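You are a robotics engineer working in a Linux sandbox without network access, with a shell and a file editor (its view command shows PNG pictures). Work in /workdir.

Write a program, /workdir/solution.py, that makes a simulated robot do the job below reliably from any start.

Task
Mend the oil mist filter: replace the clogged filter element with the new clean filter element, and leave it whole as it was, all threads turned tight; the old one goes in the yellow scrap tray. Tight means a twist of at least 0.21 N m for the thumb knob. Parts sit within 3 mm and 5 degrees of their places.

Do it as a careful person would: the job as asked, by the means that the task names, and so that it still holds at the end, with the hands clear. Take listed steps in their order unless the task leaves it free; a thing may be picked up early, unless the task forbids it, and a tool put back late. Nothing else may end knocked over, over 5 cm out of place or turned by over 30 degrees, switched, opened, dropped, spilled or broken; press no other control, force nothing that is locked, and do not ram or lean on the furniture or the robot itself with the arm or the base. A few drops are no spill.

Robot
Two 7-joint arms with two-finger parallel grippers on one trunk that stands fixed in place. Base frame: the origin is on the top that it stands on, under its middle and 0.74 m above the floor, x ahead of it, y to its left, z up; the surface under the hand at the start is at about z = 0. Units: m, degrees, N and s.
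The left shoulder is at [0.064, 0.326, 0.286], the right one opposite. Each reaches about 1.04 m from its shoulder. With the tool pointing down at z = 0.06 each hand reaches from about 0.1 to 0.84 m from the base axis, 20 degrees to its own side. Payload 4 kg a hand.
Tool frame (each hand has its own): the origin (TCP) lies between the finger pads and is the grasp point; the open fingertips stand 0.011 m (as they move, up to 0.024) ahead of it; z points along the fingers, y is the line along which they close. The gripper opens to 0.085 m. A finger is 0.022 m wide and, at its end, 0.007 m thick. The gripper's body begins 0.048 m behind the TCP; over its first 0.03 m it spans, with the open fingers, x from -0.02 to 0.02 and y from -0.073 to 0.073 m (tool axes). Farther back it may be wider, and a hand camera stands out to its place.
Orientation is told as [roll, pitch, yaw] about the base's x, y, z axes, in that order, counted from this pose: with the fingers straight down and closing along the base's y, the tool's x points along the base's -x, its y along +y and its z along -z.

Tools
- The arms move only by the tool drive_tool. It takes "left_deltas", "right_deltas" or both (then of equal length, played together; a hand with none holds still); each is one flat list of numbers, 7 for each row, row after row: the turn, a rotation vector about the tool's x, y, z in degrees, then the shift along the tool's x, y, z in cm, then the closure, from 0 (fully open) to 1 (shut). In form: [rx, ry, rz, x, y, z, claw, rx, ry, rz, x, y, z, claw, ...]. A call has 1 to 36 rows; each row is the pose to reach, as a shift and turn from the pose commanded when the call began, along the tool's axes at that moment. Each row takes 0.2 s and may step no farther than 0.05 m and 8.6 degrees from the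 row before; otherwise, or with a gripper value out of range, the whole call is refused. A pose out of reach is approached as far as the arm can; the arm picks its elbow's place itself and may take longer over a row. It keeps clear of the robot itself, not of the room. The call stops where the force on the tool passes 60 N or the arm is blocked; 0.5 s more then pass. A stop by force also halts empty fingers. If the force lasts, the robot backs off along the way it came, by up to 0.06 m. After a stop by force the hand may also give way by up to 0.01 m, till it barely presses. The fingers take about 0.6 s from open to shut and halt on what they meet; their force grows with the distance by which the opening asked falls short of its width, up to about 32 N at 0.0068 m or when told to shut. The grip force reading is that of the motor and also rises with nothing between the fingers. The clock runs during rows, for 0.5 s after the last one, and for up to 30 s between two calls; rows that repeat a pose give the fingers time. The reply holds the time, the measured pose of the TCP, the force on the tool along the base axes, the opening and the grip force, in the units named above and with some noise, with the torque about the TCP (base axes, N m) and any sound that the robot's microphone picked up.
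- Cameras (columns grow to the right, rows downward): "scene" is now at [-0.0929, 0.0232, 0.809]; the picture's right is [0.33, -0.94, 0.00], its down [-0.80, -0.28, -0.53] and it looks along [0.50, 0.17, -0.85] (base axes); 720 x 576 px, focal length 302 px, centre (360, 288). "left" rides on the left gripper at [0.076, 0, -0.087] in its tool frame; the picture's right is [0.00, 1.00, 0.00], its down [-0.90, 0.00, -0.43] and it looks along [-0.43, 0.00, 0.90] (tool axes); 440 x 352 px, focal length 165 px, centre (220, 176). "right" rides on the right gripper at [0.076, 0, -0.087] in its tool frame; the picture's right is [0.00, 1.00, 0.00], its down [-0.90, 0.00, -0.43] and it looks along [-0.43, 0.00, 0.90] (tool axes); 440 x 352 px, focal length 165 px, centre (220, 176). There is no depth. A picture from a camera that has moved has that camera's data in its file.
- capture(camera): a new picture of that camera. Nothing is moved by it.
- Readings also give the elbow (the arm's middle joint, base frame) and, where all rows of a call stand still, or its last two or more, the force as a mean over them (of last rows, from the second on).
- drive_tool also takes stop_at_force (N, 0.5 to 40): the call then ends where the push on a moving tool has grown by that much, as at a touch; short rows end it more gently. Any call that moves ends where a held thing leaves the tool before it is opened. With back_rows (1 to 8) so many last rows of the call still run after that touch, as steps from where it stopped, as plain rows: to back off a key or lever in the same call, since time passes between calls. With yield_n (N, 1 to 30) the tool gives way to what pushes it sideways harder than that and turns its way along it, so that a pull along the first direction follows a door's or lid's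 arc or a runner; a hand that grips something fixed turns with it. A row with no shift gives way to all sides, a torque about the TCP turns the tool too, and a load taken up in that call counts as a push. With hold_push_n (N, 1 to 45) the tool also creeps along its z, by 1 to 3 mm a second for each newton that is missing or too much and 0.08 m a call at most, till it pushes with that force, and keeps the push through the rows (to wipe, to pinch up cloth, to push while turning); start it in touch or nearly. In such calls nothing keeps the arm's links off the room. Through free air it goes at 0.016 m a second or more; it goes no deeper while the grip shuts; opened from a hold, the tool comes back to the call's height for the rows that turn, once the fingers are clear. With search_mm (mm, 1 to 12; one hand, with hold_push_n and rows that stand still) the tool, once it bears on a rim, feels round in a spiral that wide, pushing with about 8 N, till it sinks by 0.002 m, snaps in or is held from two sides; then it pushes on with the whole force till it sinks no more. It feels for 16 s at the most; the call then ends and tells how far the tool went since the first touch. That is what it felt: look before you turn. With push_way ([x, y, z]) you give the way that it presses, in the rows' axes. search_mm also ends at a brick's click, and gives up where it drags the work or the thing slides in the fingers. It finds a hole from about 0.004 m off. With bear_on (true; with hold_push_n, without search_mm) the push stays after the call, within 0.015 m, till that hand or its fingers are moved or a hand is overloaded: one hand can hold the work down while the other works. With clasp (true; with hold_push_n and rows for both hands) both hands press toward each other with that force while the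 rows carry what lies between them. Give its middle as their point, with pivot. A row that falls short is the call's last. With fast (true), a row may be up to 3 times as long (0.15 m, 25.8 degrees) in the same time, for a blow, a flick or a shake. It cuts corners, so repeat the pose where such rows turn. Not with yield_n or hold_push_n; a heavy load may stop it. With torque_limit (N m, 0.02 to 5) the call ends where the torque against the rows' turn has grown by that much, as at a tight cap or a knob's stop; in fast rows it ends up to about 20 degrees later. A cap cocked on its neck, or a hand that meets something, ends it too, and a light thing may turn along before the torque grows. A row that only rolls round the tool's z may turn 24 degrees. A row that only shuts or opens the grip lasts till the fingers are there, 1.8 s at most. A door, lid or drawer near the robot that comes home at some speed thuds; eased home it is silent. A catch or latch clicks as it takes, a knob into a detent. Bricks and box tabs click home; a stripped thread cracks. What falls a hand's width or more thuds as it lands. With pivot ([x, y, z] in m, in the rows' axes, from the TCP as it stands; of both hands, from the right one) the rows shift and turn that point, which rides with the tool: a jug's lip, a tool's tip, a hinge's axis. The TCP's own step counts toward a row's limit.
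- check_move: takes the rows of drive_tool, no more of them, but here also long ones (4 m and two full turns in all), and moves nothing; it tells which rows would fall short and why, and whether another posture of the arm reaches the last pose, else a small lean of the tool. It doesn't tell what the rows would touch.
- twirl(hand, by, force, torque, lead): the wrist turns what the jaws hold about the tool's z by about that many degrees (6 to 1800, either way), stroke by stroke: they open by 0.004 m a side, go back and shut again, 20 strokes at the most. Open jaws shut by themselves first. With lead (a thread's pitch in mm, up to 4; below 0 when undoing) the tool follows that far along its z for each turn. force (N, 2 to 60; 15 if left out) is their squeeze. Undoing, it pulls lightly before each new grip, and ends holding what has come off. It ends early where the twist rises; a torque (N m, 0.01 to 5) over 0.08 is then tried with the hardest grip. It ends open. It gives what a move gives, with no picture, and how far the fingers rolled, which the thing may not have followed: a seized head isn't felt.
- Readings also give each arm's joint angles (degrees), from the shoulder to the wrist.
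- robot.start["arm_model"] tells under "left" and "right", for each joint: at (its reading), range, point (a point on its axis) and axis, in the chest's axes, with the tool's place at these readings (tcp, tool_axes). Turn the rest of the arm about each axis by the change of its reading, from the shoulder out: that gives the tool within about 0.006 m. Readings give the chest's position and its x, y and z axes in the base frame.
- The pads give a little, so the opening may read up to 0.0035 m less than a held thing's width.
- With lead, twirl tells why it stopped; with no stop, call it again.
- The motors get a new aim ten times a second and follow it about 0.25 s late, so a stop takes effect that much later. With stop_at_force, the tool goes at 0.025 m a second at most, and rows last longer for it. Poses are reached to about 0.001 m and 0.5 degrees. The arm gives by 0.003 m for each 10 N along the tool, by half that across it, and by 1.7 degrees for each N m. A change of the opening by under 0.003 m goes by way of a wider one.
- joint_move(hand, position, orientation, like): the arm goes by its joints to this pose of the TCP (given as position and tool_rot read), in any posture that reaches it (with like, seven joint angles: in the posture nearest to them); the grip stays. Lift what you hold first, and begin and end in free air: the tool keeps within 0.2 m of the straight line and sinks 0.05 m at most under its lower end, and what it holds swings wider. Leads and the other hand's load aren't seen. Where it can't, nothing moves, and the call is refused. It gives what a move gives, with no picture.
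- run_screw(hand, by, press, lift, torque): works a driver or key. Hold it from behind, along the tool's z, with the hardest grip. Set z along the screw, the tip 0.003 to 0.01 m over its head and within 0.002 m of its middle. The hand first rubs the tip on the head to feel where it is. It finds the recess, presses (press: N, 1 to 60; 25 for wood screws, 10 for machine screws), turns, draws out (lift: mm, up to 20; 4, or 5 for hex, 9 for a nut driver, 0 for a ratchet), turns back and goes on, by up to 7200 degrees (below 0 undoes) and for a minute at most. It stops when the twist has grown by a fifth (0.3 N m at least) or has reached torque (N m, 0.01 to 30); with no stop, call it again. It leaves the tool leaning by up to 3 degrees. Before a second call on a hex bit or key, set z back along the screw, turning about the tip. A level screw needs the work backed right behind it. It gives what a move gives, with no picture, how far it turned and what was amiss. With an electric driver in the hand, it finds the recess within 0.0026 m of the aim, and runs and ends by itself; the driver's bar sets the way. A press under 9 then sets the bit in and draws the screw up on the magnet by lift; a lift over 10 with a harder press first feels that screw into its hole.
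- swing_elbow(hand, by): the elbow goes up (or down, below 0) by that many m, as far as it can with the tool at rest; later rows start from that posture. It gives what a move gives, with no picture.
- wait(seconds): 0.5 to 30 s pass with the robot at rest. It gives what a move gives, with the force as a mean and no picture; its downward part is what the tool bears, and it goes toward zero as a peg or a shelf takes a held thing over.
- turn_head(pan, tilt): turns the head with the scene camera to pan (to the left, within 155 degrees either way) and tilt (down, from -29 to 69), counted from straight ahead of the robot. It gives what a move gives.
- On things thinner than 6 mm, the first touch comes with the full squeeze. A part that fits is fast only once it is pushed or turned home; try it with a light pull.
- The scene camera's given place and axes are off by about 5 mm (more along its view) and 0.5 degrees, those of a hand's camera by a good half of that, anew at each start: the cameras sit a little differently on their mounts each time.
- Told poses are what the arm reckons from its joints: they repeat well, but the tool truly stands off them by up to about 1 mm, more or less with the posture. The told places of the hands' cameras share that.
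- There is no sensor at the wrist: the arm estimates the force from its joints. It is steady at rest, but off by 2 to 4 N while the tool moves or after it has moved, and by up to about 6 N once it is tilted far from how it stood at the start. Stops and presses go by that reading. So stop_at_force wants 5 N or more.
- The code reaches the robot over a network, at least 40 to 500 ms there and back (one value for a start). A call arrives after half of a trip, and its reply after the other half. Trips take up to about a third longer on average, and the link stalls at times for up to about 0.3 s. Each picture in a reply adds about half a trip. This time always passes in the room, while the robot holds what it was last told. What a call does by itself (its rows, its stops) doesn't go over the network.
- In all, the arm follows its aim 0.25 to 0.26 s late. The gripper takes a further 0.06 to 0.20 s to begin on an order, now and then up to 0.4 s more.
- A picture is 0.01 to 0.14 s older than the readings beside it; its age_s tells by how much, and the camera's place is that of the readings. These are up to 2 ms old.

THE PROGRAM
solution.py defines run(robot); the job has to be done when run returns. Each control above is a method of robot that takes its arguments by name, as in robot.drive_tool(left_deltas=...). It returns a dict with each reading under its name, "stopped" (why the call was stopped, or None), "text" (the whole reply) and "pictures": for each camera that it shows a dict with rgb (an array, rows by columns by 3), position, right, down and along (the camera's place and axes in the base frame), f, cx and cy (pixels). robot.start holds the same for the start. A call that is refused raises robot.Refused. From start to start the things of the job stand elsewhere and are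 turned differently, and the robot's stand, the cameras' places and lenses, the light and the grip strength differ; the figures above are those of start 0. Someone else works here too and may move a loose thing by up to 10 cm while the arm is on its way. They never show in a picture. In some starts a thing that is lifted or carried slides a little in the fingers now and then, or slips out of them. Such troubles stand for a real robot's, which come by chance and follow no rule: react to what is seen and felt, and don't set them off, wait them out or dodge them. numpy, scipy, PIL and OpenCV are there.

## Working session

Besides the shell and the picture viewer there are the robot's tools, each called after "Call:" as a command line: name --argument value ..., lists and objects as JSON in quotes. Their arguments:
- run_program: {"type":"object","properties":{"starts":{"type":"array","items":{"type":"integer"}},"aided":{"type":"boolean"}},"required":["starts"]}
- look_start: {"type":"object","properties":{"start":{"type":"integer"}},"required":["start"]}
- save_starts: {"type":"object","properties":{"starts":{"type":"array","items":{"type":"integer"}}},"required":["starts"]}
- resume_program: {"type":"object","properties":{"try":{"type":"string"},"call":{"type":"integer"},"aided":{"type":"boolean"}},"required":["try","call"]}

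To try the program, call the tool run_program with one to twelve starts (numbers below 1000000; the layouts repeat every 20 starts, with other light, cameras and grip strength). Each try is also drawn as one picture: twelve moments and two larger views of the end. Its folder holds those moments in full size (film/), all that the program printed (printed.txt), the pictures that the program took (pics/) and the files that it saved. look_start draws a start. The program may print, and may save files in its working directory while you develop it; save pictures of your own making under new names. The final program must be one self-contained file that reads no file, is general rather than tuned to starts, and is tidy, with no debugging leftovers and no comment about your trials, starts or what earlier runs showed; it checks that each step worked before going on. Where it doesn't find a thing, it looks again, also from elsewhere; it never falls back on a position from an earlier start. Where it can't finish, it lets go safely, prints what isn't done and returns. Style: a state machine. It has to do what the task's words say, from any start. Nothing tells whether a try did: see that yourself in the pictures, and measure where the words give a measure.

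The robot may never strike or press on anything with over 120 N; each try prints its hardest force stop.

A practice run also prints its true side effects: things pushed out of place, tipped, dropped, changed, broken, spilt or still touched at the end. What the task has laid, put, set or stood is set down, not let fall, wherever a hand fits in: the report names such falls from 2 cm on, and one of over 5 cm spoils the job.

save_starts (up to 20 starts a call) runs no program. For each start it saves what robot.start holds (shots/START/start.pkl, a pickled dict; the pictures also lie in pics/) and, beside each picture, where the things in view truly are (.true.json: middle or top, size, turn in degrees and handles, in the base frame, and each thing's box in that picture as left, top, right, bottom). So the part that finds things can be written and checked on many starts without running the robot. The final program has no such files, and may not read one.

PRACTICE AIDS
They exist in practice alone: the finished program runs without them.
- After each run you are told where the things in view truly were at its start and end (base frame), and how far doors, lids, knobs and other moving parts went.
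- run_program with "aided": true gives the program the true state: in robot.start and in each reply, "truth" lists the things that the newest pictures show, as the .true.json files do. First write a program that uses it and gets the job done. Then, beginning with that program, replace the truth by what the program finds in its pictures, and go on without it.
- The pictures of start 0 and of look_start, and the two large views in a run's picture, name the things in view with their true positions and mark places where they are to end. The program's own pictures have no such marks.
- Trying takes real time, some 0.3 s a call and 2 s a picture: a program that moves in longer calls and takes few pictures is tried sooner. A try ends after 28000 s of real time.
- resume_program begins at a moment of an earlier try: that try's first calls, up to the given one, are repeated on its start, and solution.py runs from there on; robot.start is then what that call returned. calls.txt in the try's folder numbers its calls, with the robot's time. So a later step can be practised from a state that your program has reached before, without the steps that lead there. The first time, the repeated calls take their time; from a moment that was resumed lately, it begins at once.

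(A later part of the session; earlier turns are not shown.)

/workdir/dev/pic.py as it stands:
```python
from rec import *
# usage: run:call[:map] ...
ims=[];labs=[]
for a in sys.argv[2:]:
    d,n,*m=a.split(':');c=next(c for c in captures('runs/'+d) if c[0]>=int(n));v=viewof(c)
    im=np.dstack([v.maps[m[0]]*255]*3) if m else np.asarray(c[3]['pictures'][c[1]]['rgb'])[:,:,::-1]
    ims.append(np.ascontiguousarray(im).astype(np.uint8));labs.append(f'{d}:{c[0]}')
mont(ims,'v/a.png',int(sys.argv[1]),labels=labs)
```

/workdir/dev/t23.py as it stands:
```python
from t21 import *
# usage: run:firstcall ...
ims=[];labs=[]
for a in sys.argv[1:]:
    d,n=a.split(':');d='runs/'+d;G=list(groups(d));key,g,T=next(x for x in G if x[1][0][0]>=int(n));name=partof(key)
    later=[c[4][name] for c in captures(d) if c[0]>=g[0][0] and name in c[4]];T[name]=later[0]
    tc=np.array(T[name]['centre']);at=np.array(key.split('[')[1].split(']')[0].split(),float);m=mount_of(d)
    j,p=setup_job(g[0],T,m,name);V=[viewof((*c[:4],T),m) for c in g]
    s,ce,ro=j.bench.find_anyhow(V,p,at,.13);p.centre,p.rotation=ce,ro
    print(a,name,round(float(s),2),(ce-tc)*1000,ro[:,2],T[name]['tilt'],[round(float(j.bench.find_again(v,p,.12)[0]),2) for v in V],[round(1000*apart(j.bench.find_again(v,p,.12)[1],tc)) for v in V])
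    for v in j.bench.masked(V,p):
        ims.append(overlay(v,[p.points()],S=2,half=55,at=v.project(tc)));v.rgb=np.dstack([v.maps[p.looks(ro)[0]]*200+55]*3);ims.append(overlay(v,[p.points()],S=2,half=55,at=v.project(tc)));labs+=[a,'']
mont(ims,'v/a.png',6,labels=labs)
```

Call:
run_program --starts '[49,58,45,40,43,48,50,51,52,53,56,57]' --aided true

```text
start 49: the program ran to its end; ended at 468 s after 253 calls; force stops 0; side effects: none; picture: runs/014_start49/film.png
truly, at the start (base frame, m): filter stand middle [0.206, 0.034, 0.073], turned -69.0 degrees; clean filter element middle [0.15, 0.24, 0.028], turned -142.0 degrees; filter housing middle [0.206, 0.034, 0.078], turned -69.0 degrees; vent hood middle [0.206, 0.034, 0.131], turned -69.0 degrees; thumb knob middle [0.206, 0.034, 0.146], turned -69.0 degrees; scrap tray top [0.213, -0.165, 0.004], turned -90.0 degrees; filter leaflet middle [0.521, 0.077, 0.133], turned -90.0 degrees; yellow scrap tray middle [0.213, -0.165, 0.015], turned -90.0 degrees; spares board middle [0.274, 0.393, 0.008], turned -117.0 degrees
truly, at the end (base frame, m): filter stand middle [0.207, 0.035, 0.073], turned -69.0 degrees; clean filter element middle [0.15, 0.24, 0.028], turned -142.0 degrees; filter housing middle [0.207, 0.035, 0.078], turned -69.0 degrees; charcoal disc middle [0.207, 0.035, 0.124], turned -69.0 degrees; vent hood middle [0.207, 0.035, 0.131], turned -69.0 degrees; thumb knob middle [0.159, 0.056, 0.028], turned -136.0 degrees; scrap tray top [0.213, -0.165, 0.004], turned -90.0 degrees; yellow scrap tray middle [0.213, -0.165, 0.015], turned -90.0 degrees; spares board middle [0.274, 0.393, 0.008], turned -117.0 degrees; filter leaflet middle [0.521, 0.077, 0.133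], turned -90.0 degrees
In study: this was tried too often
Not done: stand the thumb knob on the table; stand the vent hood on the table; stand the c
253 calls 750 s: survey calibrate search study approach | approach unscrew lift recover study search study search study search study search study search study search study search study search study search study search study search study search give_up

start 58: the program ran to its end; ended at 1312 s after 686 calls; force stops 0; side effects: none; picture: runs/014_start58/film.png
truly, at the start (base frame, m): filter stand middle [0.36, 0.225, 0.073], turned -52.0 degrees; clean filter element middle [0.388, 0.391, 0.043], turned -115.0 degrees; filter housing middle [0.36, 0.225, 0.078], turned -52.0 degrees; vent hood middle [0.36, 0.225, 0.131], turned -52.0 degrees; thumb knob middle [0.36, 0.225, 0.146], turned -52.0 degrees; scrap tray top [0.309, -0.087, 0.004], turned -101.0 degrees; yellow scrap tray middle [0.309, -0.087, 0.015], turned -101.0 degrees; filter leaflet middle [0.589, 0.177, 0.133], turned -93.0 degrees; spares board middle [0.365, 0.429, 0.008], turned -71.0 degrees
truly, at the end (base frame, m): filter stand middle [0.36, 0.225, 0.073], turned -52.0 degrees; filter housing middle [0.36, 0.225, 0.078], turned -51.0 degrees; vent hood middle [0.361, 0.225, 0.131], turned 93.0 degrees; thumb knob middle [0.36, 0.225, 0.146], turned 139.0 degrees; clogged filter element middle [0.307, -0.079, 0.032], turned -64.0 degrees; scrap tray top [0.309, -0.087, 0.004], turned -101.0 degrees; yellow scrap tray middle [0.309, -0.087, 0.015], turned -101.0 degrees; spares board middle [0.366, 0.429, 0.008], turned -71.0 degrees
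The filter is whole and tight, with the clean element in it and the old one in the tray.
686 calls 1834 s: survey calibrate search study S approach unscrew lift set_down | S S S S S agl recover study agl turn_up set_down M agl recover study M agl recover study M agl recover study agl turn_up set_down M agl recover study agl turn_up set_down M agl recover study agl turn_up set_down agl turn_up set_down agl mount tighten check_seat | approach | finish

start 45: the program ran to its end; ended at 659 s after 344 calls; force stops 0; side effects: none; picture: runs/014_start45/film.png
truly, at the start (base frame, m): filter stand middle [0.219, 0.067, 0.073], turned -64.0 degrees; clean filter element middle [0.325, 0.221, 0.028], turned -88.0 degrees; filter housing middle [0.219, 0.067, 0.078], turned -64.0 degrees; charcoal disc middle [0.219, 0.067, 0.124], turned -64.0 degrees; vent hood middle [0.219, 0.067, 0.131], turned -64.0 degrees; thumb knob middle [0.219, 0.067, 0.146], turned -64.0 degrees; scrap tray top [0.294, -0.164, 0.004], turned -104.0 degrees; filter leaflet middle [0.536, 0.126, 0.133], turned -86.0 degrees; yellow scrap tray middle [0.294, -0.164, 0.015], turned -104.0 degrees; spares board middle [0.305, 0.364, 0.008], turned -70.0 degrees
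truly, at the end (base frame, m): 
In grasp: the seal disc is not in the fingers
While letting go: drive_tool was refused: row 1 steps farther than a row can; nothing move
Not done: stand the seal disc on the table; put the clogged filter element in the scrap tr
344 calls 927 s: survey calibrate search study approach | approach unscrew lift recover study S agl recover study approach | agl recover study search study S agl recover study approach approach study agl turn_up set_down | agl recover study search study approach grasp recover recover recover recover recover recover recover recover recover recover recover give_up

start 40: the program ran to its end; ended at 1100 s after 530 calls; force stops 0; side effects: mf old element was dropped, not set down; picture: runs/014_start40/film.png
truly, at the start (base frame, m): filter stand middle [0.258, 0.086, 0.073], turned -46.0 degrees; clean filter element middle [0.408, 0.378, 0.028], turned -168.0 degrees; filter housing middle [0.258, 0.086, 0.078], turned -46.0 degrees; vent hood middle [0.258, 0.086, 0.131], turned -46.0 degrees; thumb knob middle [0.258, 0.086, 0.146], turned -46.0 degrees; scrap tray top [0.361, -0.146, 0.004], turned -103.0 degrees; yellow scrap tray middle [0.361, -0.146, 0.015], turned -103.0 degrees; filter leaflet middle [0.594, 0.138, 0.133], turned -96.0 degrees; spares board middle [0.309, 0.406, 0.008], turned -56.0 degrees
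truly, at the end (base frame, m): filter stand middle [0.254, 0.084, 0.073], turned -42.0 degrees; clean filter element middle [0.254, 0.085, 0.074], turned 161.0 degrees; filter housing middle [0.253, 0.085, 0.078], turned -85.0 degrees; charcoal disc middle [0.254, 0.085, 0.124], turned -44.0 degrees; vent hood middle [0.253, 0.084, 0.131], turned -30.0 degrees; thumb knob middle [0.254, 0.084, 0.146], turned -127.0 degrees; clogged filter element middle [0.366, -0.148, 0.032], turned -62.0 degrees; scrap tray top [0.36, -0.145, 0.004], turned -103.0 degrees; yellow scrap tray middle [0.36, -0.145, 0.015], turned -103.0 degrees; spares board middle [0.309, 0.406, 0.008], turned -56.0 degrees
In set_down: a part left the fingers
In lift: the filter housing caught on the rod
In lift: a part left the fingers
The filter is whole and tight, with the clean element in it and the old one in the tray.
530 calls 1550 s: survey calibrate search study S approach unscrew lift set_down | agl set_down recover study approach | S agl recover study agl recover study search study agl recover study agl turn_up set_down | S agl recover study S M M agl turn_up set_down approach study M M M agl mount tighten check_seat | approach | finish

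start 43: the program ran to its end; ended at 786 s after 368 calls; force stops 0; side effects: none; picture: runs/014_start43/film.png
truly, at the start (base frame, m): filter stand middle [0.239, 0.078, 0.073], turned -30.0 degrees; clean filter element middle [0.256, 0.322, 0.028], turned 55.0 degrees; filter housing middle [0.239, 0.078, 0.078], turned -30.0 degrees; charcoal disc middle [0.239, 0.078, 0.124], turned -30.0 degrees; vent hood middle [0.239, 0.078, 0.131], turned -30.0 degrees; thumb knob middle [0.239, 0.078, 0.146], turned -30.0 degrees; scrap tray top [0.205, -0.149, 0.004], turned -99.0 degrees; filter leaflet middle [0.503, 0.195, 0.133], turned -83.0 degrees; yellow scrap tray middle [0.205, -0.149, 0.015], turned -99.0 degrees; spares board middle [0.231, 0.453, 0.008], turned -74.0 degrees
truly, at the end (base frame, m): filter stand middle [0.242, 0.077, 0.073], turned -30.0 degrees; clean filter element middle [0.243, 0.077, 0.074], turned 130.0 degrees; filter housing middle [0.242, 0.077, 0.078], turned -36.0 degrees; charcoal disc middle [0.243, 0.077, 0.124], turned -31.0 degrees; vent hood middle [0.243, 0.077, 0.131], turned -37.0 degrees; thumb knob middle [0.242, 0.077, 0.146], turned -130.0 degrees; clogged filter element middle [0.223, -0.139, 0.032], turned -49.0 degrees; scrap tray top [0.205, -0.149, 0.004], turned -99.0 degrees; spares board middle [0.231, 0.453, 0.008], turned -74.0 degrees; yellow scrap tray middle [0.205, -0.149, 0.015], turned -99.0 degrees
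In lift: a part left the fingers
The filter is whole and tight, with the clean element in it and the old one in the tray.
368 calls 1322 s: survey calibrate search study approach | approach unscrew lift set_down | S S S S S approach study agl set_down agl recover study M M M M M agl mount tighten check_seat | approach | finish

start 48: the program ran to its end; ended at 723 s after 368 calls; force stops 0; side effects: none; picture: runs/014_start48/film.png
truly, at the start (base frame, m): filter stand middle [0.236, 0.19, 0.073], turned -136.0 degrees; clean filter element middle [0.349, 0.458, 0.028], turned 95.0 degrees; filter housing middle [0.236, 0.19, 0.078], turned -136.0 degrees; vent hood middle [0.236, 0.19, 0.131], turned -136.0 degrees; thumb knob middle [0.236, 0.19, 0.146], turned -136.0 degrees; scrap tray top [0.322, -0.154, 0.004], turned -72.0 degrees; filter leaflet middle [0.603, 0.133, 0.133], turned -85.0 degrees; yellow scrap tray middle [0.322, -0.154, 0.015], turned -72.0 degrees; spares board middle [0.296, 0.383, 0.008], turned -64.0 degrees
truly, at the end (base frame, m): filter stand middle [0.236, 0.191, 0.073], turned -136.0 degrees; clean filter element middle [0.236, 0.191, 0.074], turned 38.0 degrees; filter housing middle [0.236, 0.191, 0.078], turned -137.0 degrees; vent hood middle [0.236, 0.19, 0.131], turned -137.0 degrees; thumb knob middle [0.236, 0.191, 0.146], turned 130.0 degrees; clogged filter element middle [0.331, -0.147, 0.032], turned -174.0 degrees; scrap tray top [0.322, -0.154, 0.004], turned -72.0 degrees; yellow scrap tray middle [0.322, -0.154, 0.015], turned -72.0 degrees; spares board middle [0.296, 0.383, 0.008], turned -64.0 degrees
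The filter is whole and tight, with the clean element in it and the old one in the tray.
368 calls 1217 s: survey calibrate search study S approach unscrew lift set_down | S S S S S M approach M M M M agl mount tighten check_seat | approach | finish

start 50: the program ran to its end; ended at 768 s after 383 calls; force stops 0; side effects: none; picture: runs/014_start50/film.png
truly, at the start (base frame, m): filter stand middle [0.227, 0.231, 0.073], turned -47.0 degrees; clean filter element middle [0.355, 0.472, 0.043], turned -118.0 degrees; filter housing middle [0.227, 0.231, 0.078], turned -47.0 degrees; charcoal disc middle [0.227, 0.231, 0.124], turned -47.0 degrees; vent hood middle [0.227, 0.231, 0.131], turned -47.0 degrees; thumb knob middle [0.227, 0.231, 0.146], turned -47.0 degrees; scrap tray top [0.31, -0.14, 0.004], turned -100.0 degrees; yellow scrap tray middle [0.31, -0.14, 0.015], turned -100.0 degrees; filter leaflet middle [0.602, 0.152, 0.133], turned -98.0 degrees; spares board middle [0.325, 0.45, 0.008], turned -77.0 degrees
truly, at the end (base frame, m): filter stand middle [0.227, 0.231, 0.073], turned -47.0 degrees; clean filter element middle [0.227, 0.231, 0.074], turned -175.0 degrees; filter housing middle [0.227, 0.231, 0.078], turned -48.0 degrees; vent hood middle [0.227, 0.231, 0.131], turned -47.0 degrees; thumb knob middle [0.227, 0.231, 0.146], turned 14.0 degrees; clogged filter element middle [0.306, -0.137, 0.032], turned -82.0 degrees; scrap tray top [0.31, -0.14, 0.004], turned -100.0 degrees; yellow scrap tray middle [0.31, -0.14, 0.015], turned -100.0 degrees; spares board middle [0.325, 0.45, 0.008], turned -77.0 degrees
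The filter is whole and tight, with the clean element in it and the old one in the tray.
383 calls 1292 s: survey calibrate search study S approach unscrew lift set_down | S S S S S M M M M M agl mount tighten check_seat | approach | finish

start 51: the program ran to its end; ended at 794 s after 394 calls; force stops 0; side effects: none; picture: runs/014_start51/film.png
truly, at the start (base frame, m): filter stand middle [0.274, 0.145, 0.073], turned -39.0 degrees; clean filter element middle [0.42, 0.417, 0.028], turned -80.0 degrees; filter housing middle [0.274, 0.145, 0.078], turned -39.0 degrees; charcoal disc middle [0.274, 0.145, 0.124], turned -39.0 degrees; vent hood middle [0.274, 0.145, 0.131], turned -39.0 degrees; thumb knob middle [0.274, 0.145, 0.146], turned -39.0 degrees; scrap tray top [0.339, -0.158, 0.004], turned -71.0 degrees; yellow scrap tray middle [0.339, -0.158, 0.015], turned -71.0 degrees; filter leaflet middle [0.592, 0.146, 0.133], turned -98.0 degrees; spares board middle [0.302, 0.413, 0.008], turned -108.0 degrees
truly, at the end (base frame, m): filter stand middle [0.274, 0.145, 0.073], turned -39.0 degrees; clean filter element middle [0.274, 0.145, 0.074], turned -157.0 degrees; filter housing middle [0.274, 0.145, 0.078], turned -39.0 degrees; charcoal disc middle [0.275, 0.145, 0.124], turned -39.0 degrees; vent hood middle [0.274, 0.145, 0.131], turned -36.0 degrees; thumb knob middle [0.274, 0.145, 0.146], turned -110.0 degrees; clogged filter element middle [0.336, -0.159, 0.032], turned -73.0 degrees; scrap tray top [0.339, -0.158, 0.004], turned -71.0 degrees; yellow scrap tray middle [0.339, -0.158, 0.015], turned -71.0 degrees; spares board middle [0.302, 0.413, 0.008], turned -108.0 degrees
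In mount: a part left the fingers
The filter is whole and tight, with the clean element in it and the old one in the tray.
394 calls 1233 s: survey calibrate search study S approach unscrew lift set_down | S S S S S M M approach study agl mount recover study M M M agl mount tighten check_seat | approach | finish

start 52: the program ran to its end; ended at 717 s after 370 calls; force stops 0; side effects: none; picture: runs/014_start52/film.png
truly, at the start (base frame, m): filter stand middle [0.212, 0.084, 0.073], turned -75.0 degrees; clean filter element middle [0.269, 0.48, 0.028], turned 170.0 degrees; filter housing middle [0.212, 0.084, 0.078], turned -75.0 degrees; charcoal disc middle [0.212, 0.084, 0.124], turned -75.0 degrees; vent hood middle [0.212, 0.084, 0.131], turned -75.0 degrees; thumb knob middle [0.212, 0.084, 0.146], turned -75.0 degrees; scrap tray top [0.278, -0.143, 0.004], turned -94.0 degrees; filter leaflet middle [0.575, 0.114, 0.133], turned -89.0 degrees; yellow scrap tray middle [0.278, -0.143, 0.015], turned -94.0 degrees; spares board middle [0.248, 0.362, 0.008], turned -84.0 degrees
truly, at the end (base frame, m): filter stand middle [0.212, 0.083, 0.073], turned -75.0 degrees; clean filter element middle [0.213, 0.083, 0.074], turned 115.0 degrees; filter housing middle [0.213, 0.083, 0.078], turned -44.0 degrees; charcoal disc middle [0.212, 0.082, 0.124], turned -35.0 degrees; vent hood middle [0.211, 0.083, 0.131], turned -54.0 degrees; thumb knob middle [0.212, 0.083, 0.146], turned -166.0 degrees; clogged filter element middle [0.282, -0.148, 0.032], turned -106.0 degrees; scrap tray top [0.278, -0.143, 0.004], turned -94.0 degrees; yellow scrap tray middle [0.278, -0.143, 0.015], turned -94.0 degrees; spares board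 middle [0.248, 0.362, 0.008], turned -84.0 degrees; filter leaflet middle [0.575, 0.114, 0.133], turned -89.0 degrees
In lift: the filter housing caught on the rod
The filter is whole and tight, with the clean element in it and the old one in the tray.
370 calls 1215 s: survey calibrate search study S approach unscrew lift set_down | S S agl recover study S S S M M M M M agl mount tighten check_seat | approach | finish

start 53: the program ran to its end; ended at 672 s after 346 calls; force stops 0; side effects: none; picture: runs/014_start53/film.png
truly, at the start (base frame, m): filter stand middle [0.371, 0.191, 0.073], turned -100.0 degrees; clean filter element middle [0.234, 0.323, 0.028], turned -13.0 degrees; filter housing middle [0.371, 0.191, 0.078], turned -100.0 degrees; charcoal disc middle [0.371, 0.191, 0.124], turned -100.0 degrees; vent hood middle [0.371, 0.191, 0.131], turned -100.0 degrees; thumb knob middle [0.371, 0.191, 0.146], turned -100.0 degrees; scrap tray top [0.343, -0.156, 0.004], turned -69.0 degrees; yellow scrap tray middle [0.343, -0.156, 0.015], turned -69.0 degrees; filter leaflet middle [0.604, 0.087, 0.133], turned -97.0 degrees; spares board middle [0.335, 0.42, 0.008], turned -94.0 degrees
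truly, at the end (base frame, m): filter stand middle [0.371, 0.191, 0.073], turned -100.0 degrees; clean filter element middle [0.371, 0.191, 0.074], turned -29.0 degrees; filter housing middle [0.372, 0.191, 0.078], turned -101.0 degrees; vent hood middle [0.371, 0.19, 0.131], turned -101.0 degrees; thumb knob middle [0.371, 0.191, 0.146], turned 171.0 degrees; clogged filter element middle [0.344, -0.154, 0.032], turned -128.0 degrees; scrap tray top [0.343, -0.156, 0.004], turned -69.0 degrees; yellow scrap tray middle [0.343, -0.156, 0.015], turned -69.0 degrees; spares board middle [0.335, 0.42, 0.008], turned -94.0 degrees; filter leaflet middle [0.604, 0.087, 0.133], turned -97.0 degrees
The filter is whole and tight, with the clean element in it and the old one in the tray.
346 calls 1127 s: survey calibrate search study approach | approach unscrew lift set_down | S S S S S M approach study M M M M agl mount tighten check_seat | approach | finish

start 56: the program ran to its end; ended at 793 s after 356 calls; force stops 0; side effects: none; picture: runs/014_start56/film.png
truly, at the start (base frame, m): filter stand middle [0.244, 0.15, 0.073], turned -144.0 degrees; clean filter element middle [0.389, 0.388, 0.028], turned 95.0 degrees; filter housing middle [0.244, 0.15, 0.078], turned -144.0 degrees; vent hood middle [0.244, 0.15, 0.131], turned -144.0 degrees; thumb knob middle [0.244, 0.15, 0.146], turned -144.0 degrees; scrap tray top [0.348, -0.09, 0.004], turned -114.0 degrees; yellow scrap tray middle [0.348, -0.09, 0.015], turned -114.0 degrees; spares board middle [0.331, 0.512, 0.008], turned -84.0 degrees; filter leaflet middle [0.617, 0.189, 0.133], turned -88.0 degrees
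truly, at the end (base frame, m): filter stand middle [0.244, 0.15, 0.073], turned -144.0 degrees; clean filter element middle [0.244, 0.151, 0.074], turned 57.0 degrees; filter housing middle [0.244, 0.151, 0.078], turned -144.0 degrees; vent hood middle [0.244, 0.151, 0.131], turned -144.0 degrees; thumb knob middle [0.244, 0.15, 0.146], turned 131.0 degrees; clogged filter element middle [0.346, -0.088, 0.032], turned -173.0 degrees; scrap tray top [0.348, -0.09, 0.004], turned -114.0 degrees; spares board middle [0.331, 0.512, 0.008], turned -84.0 degrees; yellow scrap tray middle [0.348, -0.09, 0.015], turned -114.0 degrees
The filter is whole and tight, with the clean element in it and the old one in the tray.
356 calls 1223 s: survey calibrate search study S approach unscrew lift set_down | S S S S S M M M M M agl mount tighten check_seat | approach | finish

start 57: the program ran to its end; ended at 681 s after 356 calls; force stops 0; side effects: none; picture: runs/014_start57/film.png
truly, at the start (base frame, m): filter stand middle [0.227, 0.169, 0.073], turned -109.0 degrees; clean filter element middle [0.231, 0.392, 0.028], turned 3.0 degrees; filter housing middle [0.227, 0.169, 0.078], turned -109.0 degrees; vent hood middle [0.227, 0.169, 0.131], turned -109.0 degrees; thumb knob middle [0.227, 0.169, 0.146], turned -109.0 degrees; scrap tray top [0.254, -0.082, 0.004], turned -90.0 degrees; filter leaflet middle [0.558, 0.235, 0.133], turned -93.0 degrees; yellow scrap tray middle [0.254, -0.082, 0.015], turned -90.0 degrees; spares board middle [0.27, 0.507, 0.008], turned -96.0 degrees
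truly, at the end (base frame, m): filter stand middle [0.227, 0.169, 0.073], turned -108.0 degrees; clean filter element middle [0.227, 0.17, 0.074], turned -2.0 degrees; filter housing middle [0.226, 0.169, 0.078], turned -114.0 degrees; vent hood middle [0.227, 0.17, 0.131], turned -114.0 degrees; thumb knob middle [0.227, 0.169, 0.146], turned 157.0 degrees; clogged filter element middle [0.256, -0.079, 0.032], turned -128.0 degrees; scrap tray top [0.254, -0.082, 0.004], turned -90.0 degrees; spares board middle [0.27, 0.507, 0.008], turned -96.0 degrees; yellow scrap tray middle [0.254, -0.082, 0.015], turned -90.0 degrees
The filter is whole and tight, with the clean element in it and the old one in the tray.
356 calls 1114 s: survey calibrate search study S approach unscrew lift set_down | S S S S S M M M M M agl mount tighten check_seat | approach | finish
```

```bash
cd /workdir; sed -i "s/^COL={/COL={'light':(215,210,205),/" dev/mock.py; n=$(grep -n "seal disc is not in" runs/014_start45/log.txt | head -1 | cut -d: -f1); sed -n "$((n-14)),$((n+14))p" runs/014_start45/log.txt | sed -E 's/\["(right|left) joints allow[^"]*"\]?//' | cut -c1-290; grep -n -B8 -A4 "caught on" runs/014_start52/log.txt | sed -E 's/\["(right|left) joints allow[^"]*"\]?//' | cut -c1-270
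```

```text
285    R drive ([0.35, -0.1, -36.19, -2.54, -27.1, 2.49, 0.0], 10) -> t 566 [0.0166, 0.128, 0.1901] [0.3, -0.2, -84.7] F [-0.2, -1.9, -0.9] Tz -0.05 w 0.0852 j3 -15  
286   capture right
287    R drive ([0.3, 0.2, -0.19, 6.01, -7.08, -0.05, 0.0], 4) -> t 568 [-0.0595, 0.1815, 0.1902] [-0.4, -0.2, -84.5] F [-0.2, -4.1, -0.2] Tz 0.0 w 0.0852 j3 -15  
288   capture right
== APPROACH seal disc TABLE [0.0057 0.2713 0.0045] [0. 0. 1.] stand [0.2199 0.0678 0.    ] hold None rt 866
289    R drive ([-19.48, -1.17, -71.16, 4.75, 3.62, -0.03, 0.0], 12) -> t 574 [-0.0283, 0.2323, 0.1912] [14.4, -11.2, -14.0] F [-0.7, -2.9, 1.1] Tz 0.15 w 0.0852 j3 -24  
290    R drive ([-3.87, -11.65, -47.87, -1.59, 3.56, 1.36, 0.0], 8) -> t 576 [-0.0027, 0.265, 0.1897] [-0.2, -29.8, 35.4] F [-2.4, -2.8, 0.5] Tz 0.13 w 0.0852 j3 -27  
291   capture right
292    R drive ([-0.08, -0.2, 0.21, 5.95, 0.04, 10.23, 0.0], 8) stop_at_force=10 -> t 582 [-0.0039, 0.2647, 0.0713] [0.3, -30.0, 35.0] F [0.3, -2.2, 1.2] Tz 0.29 w 0.0852 j3 -21  
293   capture right
== GRASP seal disc TABLE [0.0066 0.2715 0.0045] [0. 0. 1.] stand [0.2199 0.0678 0.    ] hold None rt 875
294    R drive ([0.22, 0.0, -0.14, 1.36, -0.06, 2.68, 0.27], 4) -> t 584 [-0.0022, 0.2653, 0.0416] [0.3, -30.0, 35.0] F [-0.1, -1.8, -0.5] Tz 0.01 w 0.062 j3 -20  
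295    R drive ([0.22, 0.0, -0.14, 0.78, -0.01, 1.32, 0.27], 4) stop_at_force=8 -> t 586 [-0.002, 0.2654, 0.0257] [-0.3, -29.8, 35.2] F [0.0, -1.8, 1.6] Tz 0.19 w 0.062 j3 -21  
296    R drive ([0.0, 0.0, 0.0, 0.0, 0.0, 0.0, 1.0], 1) -> t 588 [-0.0037, 0.2676, 0.0349] [0.0, -30.3, 35.0] F [-0.8, -3.3, 12.1] Tz -0.04 w 0.0 j3 -21  
PRINT In grasp: the seal disc is not in the fingers
== RECOVER seal disc TABLE [0.0066 0.2715 0.0045] [0. 0. 1.] stand [0.2199 0.0678 0.    ] hold None rt 878
297    R wait seconds=1.5 -> t 590 [-0.0037, 0.2676, 0.0349] [-0.1, -30.3, 35.0] F [-0.6, -3.3, 12.5] Tz -0.02 w 0.0 j3 -21  
298    R drive ([0.0, 0.0, 0.0, 0.0, 0.0, 0.0, 0.27], 1) -> t 592 [-0.0042, 0.2678, 0.0349] [0.0, -30.3, 35.1] F [0.1, -1.2, 0.1] Tz 0.02 w 0.062 j3 -21  
299    R drive ([0.0, 0.0, 0.0, -7.83, 0.0, -13.39, 0.27], 6) stop_at_force=15 -> t 599 [-0.0023, 0.2664, 0.1813] [-0.5, -30.1, 35.3] F [0.3, -1.1, -1.8] Tz -0.07 w 0.062 j3 -27  
300    R drive ([0.0, 0.0, 0.0, -0.44, -0.01, -0.75, 0.27], 1) -> t 600 [-0.0022, 0.266, 0.1897] [-0.5, -30.1, 35.3] F [0.1, -2.6, -1.2] Tz 0.03 w 0.062 j3 -28  
301    R drive ([17.74, 6.08, 76.53, -12.81, -28.8, 4.89, 0.0], 12) -> t 602 [0.0168, 0.2619, 0.1914] [0.9, -29.2, 30.4] F [-0.3, -1.9, 0.0] Tz 0.13 w 0.0848 j3 -27  ["right hand out of reach, approached as far as the arm can: row 1 (row 1: the arm would meet the robot's body; short by 0.0
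PRINT In recover: drive_tool was refused: row 1 steps farther than a row can; nothing moved
== RECOVER seal disc TABLE [0.0066 0.2715 0.0045] [0. 0. 1.] stand [0.2199 0.0678 0.    ] hold None rt 888
303    R wait seconds=1.5 -> t 604 [0.0168, 0.2619, 0.1913] [0.9, -29.2, 30.4] F [-0.2, -1.0, -0.7] Tz 0.06 w 0.0848 j3 -27  
304    R drive ([0.0, 0.0, 0.0, 0.0, 0.0, 0.0, 0.27], 1) -> t 606 [0.0167, 0.2619, 0.1913] [0.9, -29.2, 30.4] F [-1.0, -1.1, -0.8] Tz 0.03 w 0.062 j3 -27  
305    R drive ([17.74, 5.42, 77.59, -14.07, -28.27, 4.64, 0.0], 12) -> t 607 [0.0168, 0.2619, 0.1913] [0.9, -29.2, 30.4] F [-0.5, -0.9, -0.7] Tz 0.0 w 0.0852 j3 -27  ["right hand out of reach, approached as far as the arm can: row 1 (row 1: the arm would meet the robot's body; short by 0.
PRINT In recover: drive_tool was refused: row 1 steps farther than a row can; nothing moved
== RECOVER seal disc TABLE [0.0066 0.2715 0.0045] [0. 0. 1.] stand [0.2199 0.0678 0.    ] hold None rt 891
307    R wait seconds=1.5 -> t 609 [0.0168, 0.2619, 0.1913] [0.9, -29.2, 30.4] F [-0.7, -1.4, -0.9] Tz 0.03 w 0.0852 j3 -27  
167-140    R drive ([-0.0, 0.1, -0.13, -0.0, 0.01, 4.2, 0.11], 11) stop_at_force=8 -> t 278 [0.2131, 0.0838, 0.111] [0.0, -0.1, -110.3] F [0.0, 1.0, 1.0] Tz 0.01 w 0.0764 j3 0  
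168-141    R drive ([0.0, 0.0, 0.0, 0.0, 0.0, 0.0, 1.0], 1) -> t 280 [0.2126, 0.0843, 0.1115] [-0.1, -0.1, -110.2] F [-2.6, 1.1, 0.3] Tz -0.03 w 0.0572 j3 -1  
169-== LIFT filter housing TABLE [0.2131 0.0836 0.078 ] [0. 0. 1.] stand [0.2131 0.0836 0.    ] hold [-0.0004  0.      0.0335] rt 530
170-142    R drive ([0.0, 0.0, 0.0, -0.02, -0.02, -13.0, 1.0], 7) stop_at_force=15 -> t 283 [0.212, 0.0831, 0.158] [-0.1, -0.3, -110.3] F [-1.6, 0.4, -1.0] Tz 0.17 w 0.0056 j3 -1 stopped in row 4 (right hand): the force on the tool changed by as much as was asked; the c
171-143    R drive ([0.0, 0.0, 0.0, 0.11, 0.1, 4.68, 1.0], 16) stop_at_force=5.0 -> t 284 [0.212, 0.0831, 0.158] [-0.1, -0.3, -110.3] F [-0.6, 0.7, -0.7] Tz 0.22 w 0.0056 j3 -1 stopped in row 3 (right hand): the force on the tool changed by as much as was asked; the com
172-144    R drive ([0.0, 0.0, 0.0, 0.0, 0.0, 0.0, 0.11], 1) -> t 286 [0.2132, 0.0839, 0.1582] [-0.1, -0.2, -110.0] F [0.4, 1.6, -0.3] Tz 0.15 w 0.076 j3 -1  
173-145    R drive ([0.0, 0.0, 0.0, -0.02, -0.01, -5.0, 0.11], 4) -> t 287 [0.2132, 0.0844, 0.2085] [-0.1, -0.1, -110.0] F [0.8, 2.4, -0.8] Tz -0.07 w 0.076 j3 -2  
174-146    R drive ([0.0, 0.0, 0.0, 0.0, 0.0, 0.0, 0.0], 1) -> t 288 [0.2127, 0.0831, 0.2078] [-0.1, 0.0, -110.0] F [-0.6, 2.7, -0.3] Tz -0.05 w 0.0852 j3 -2  
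175:PRINT In lift: the filter housing caught on the rod
176-== RECOVER filter housing TABLE [0.2131 0.0836 0.078 ] [0. 0. 1.] stand [0.2131 0.0836 0.    ] hold None rt 542
177-147    R wait seconds=1.5 -> t 290 [0.2127, 0.0831, 0.2078] [-0.1, 0.0, -110.0] F [-0.2, 2.1, 0.2] Tz -0.03 w 0.0852 j3 -2  
178-148    R drive ([0.0, 0.0, 0.0, 0.0, 0.0, 0.0, 0.11], 1) -> t 291 [0.2126, 0.0831, 0.2077] [-0.1, 0.0, -110.0] F [0.1, 1.9, 0.1] Tz -0.06 w 0.076 j3 -2  
179-== STUDY filter housing TABLE [0.2131 0.0836 0.078 ] [0. 0. 1.] stand [0.2131 0.0836 0.    ] hold None rt 545
```

View /workdir/runs/014_start45/film.png

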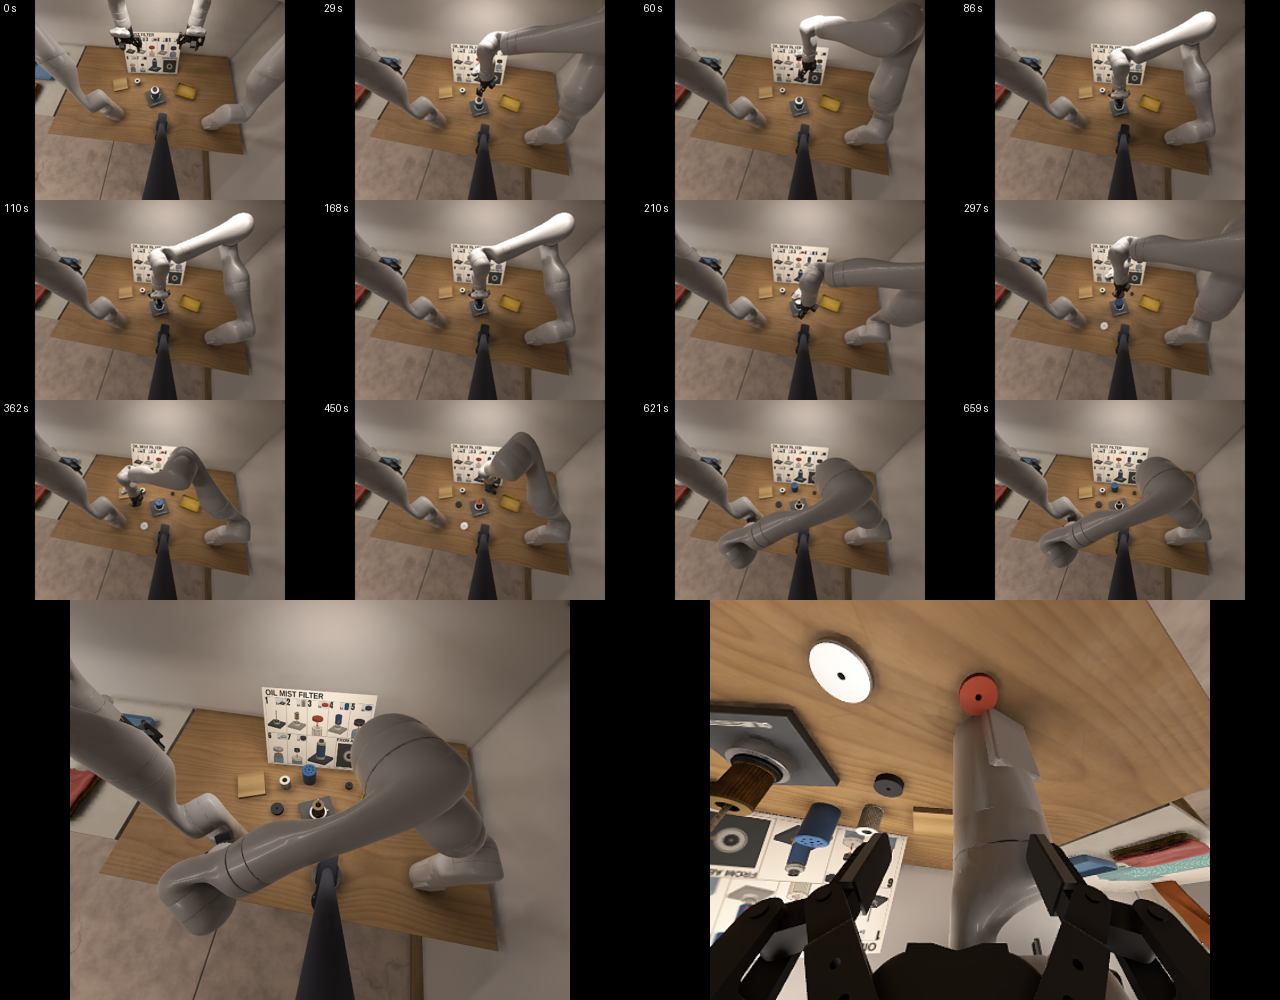

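```bash
cd /workdir; export OMP_NUM_THREADS=1; grep -A6 FAULT runs/014_start49/log.txt | cut -c1-100 | head -3;  grep "^== STUDY thumb" runs/014_start49/log.txt | cut -c1-80; python -W ignore dev/t23.py 014_start49:80; cp v/a.png v/b.png; python -W ignore dev/pic.py 3 014_start49:88 014_start49:91 014_start49:93; python - <<'E'
import cv2,numpy as np
a,b=cv2.imread('v/a.png'),cv2.imread('v/b.png');cv2.imwrite('v/a.png',np.vstack([a,b]))
E
```

```text
FAULT ('drop', 'knob', 'TABLE', 'stand', (0, 0.048), 0.19, 0)
79    R swing by=0.3 -> t 177 [0.2076, 0.0342, 0.1943] [0.2, -0.3, 13.5] F [-0.3, -1.1, 0.8] Tz 0.11
80    R drive ([0.2, 0.12, 74.9, 2.43, 1.86, -0.06, 1.0], 12) -> t 180 [0.1797, 0.0468, 0.1955] [-0.
== STUDY thumb knob TABLE [0.1632 0.0525 0.0095] [0. 0. 1.] stand [0.2072 0.0347
== STUDY thumb knob TABLE [0.4425 0.2951 0.018 ] [-0.6798 -0.6238  0.3858] stand
== STUDY thumb knob TABLE [0.4356 0.3161 0.0364] [-0.6755 -0.6187  0.4012] stand
== STUDY thumb knob TABLE [0.1344 0.0434 0.0154] [-0.306  0.952  0.   ] stand [0
== STUDY thumb knob TABLE [ 0.565  -0.5536  0.0336] [-0.0189 -0.8357  0.5489] st
== STUDY thumb knob TABLE [-0.1436 -0.5571  0.034 ] [ 0.0425 -0.831   0.5546] st
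== STUDY thumb knob TABLE [-0.1143 -0.5573  0.0341] [-0.0059 -0.8565  0.5161] st
== STUDY thumb knob TABLE [0.5033 0.2463 0.0233] [0.0516 0.9987 0.    ] stand [0
== STUDY thumb knob TABLE [ 0.0323 -0.5556  0.0342] [ 0.0087 -0.8029  0.596 ] st
== STUDY thumb knob TABLE [ 0.5308 -0.5535  0.0337] [-0.0694 -0.8136  0.5773] st
== STUDY thumb knob TABLE [0.4841 0.2687 0.0351] [-0.6628 -0.616   0.4257] stand
== STUDY thumb knob TABLE [-0.0521 -0.5566  0.0339] [ 0.0004 -0.8256  0.5642] st
014_start49:80 thumb knob 0.26 [-1.7 -0.9 -9. ] [0. 0. 1.] 0 [0.29, 0.13, 0.25] [2, 93, 2]
```

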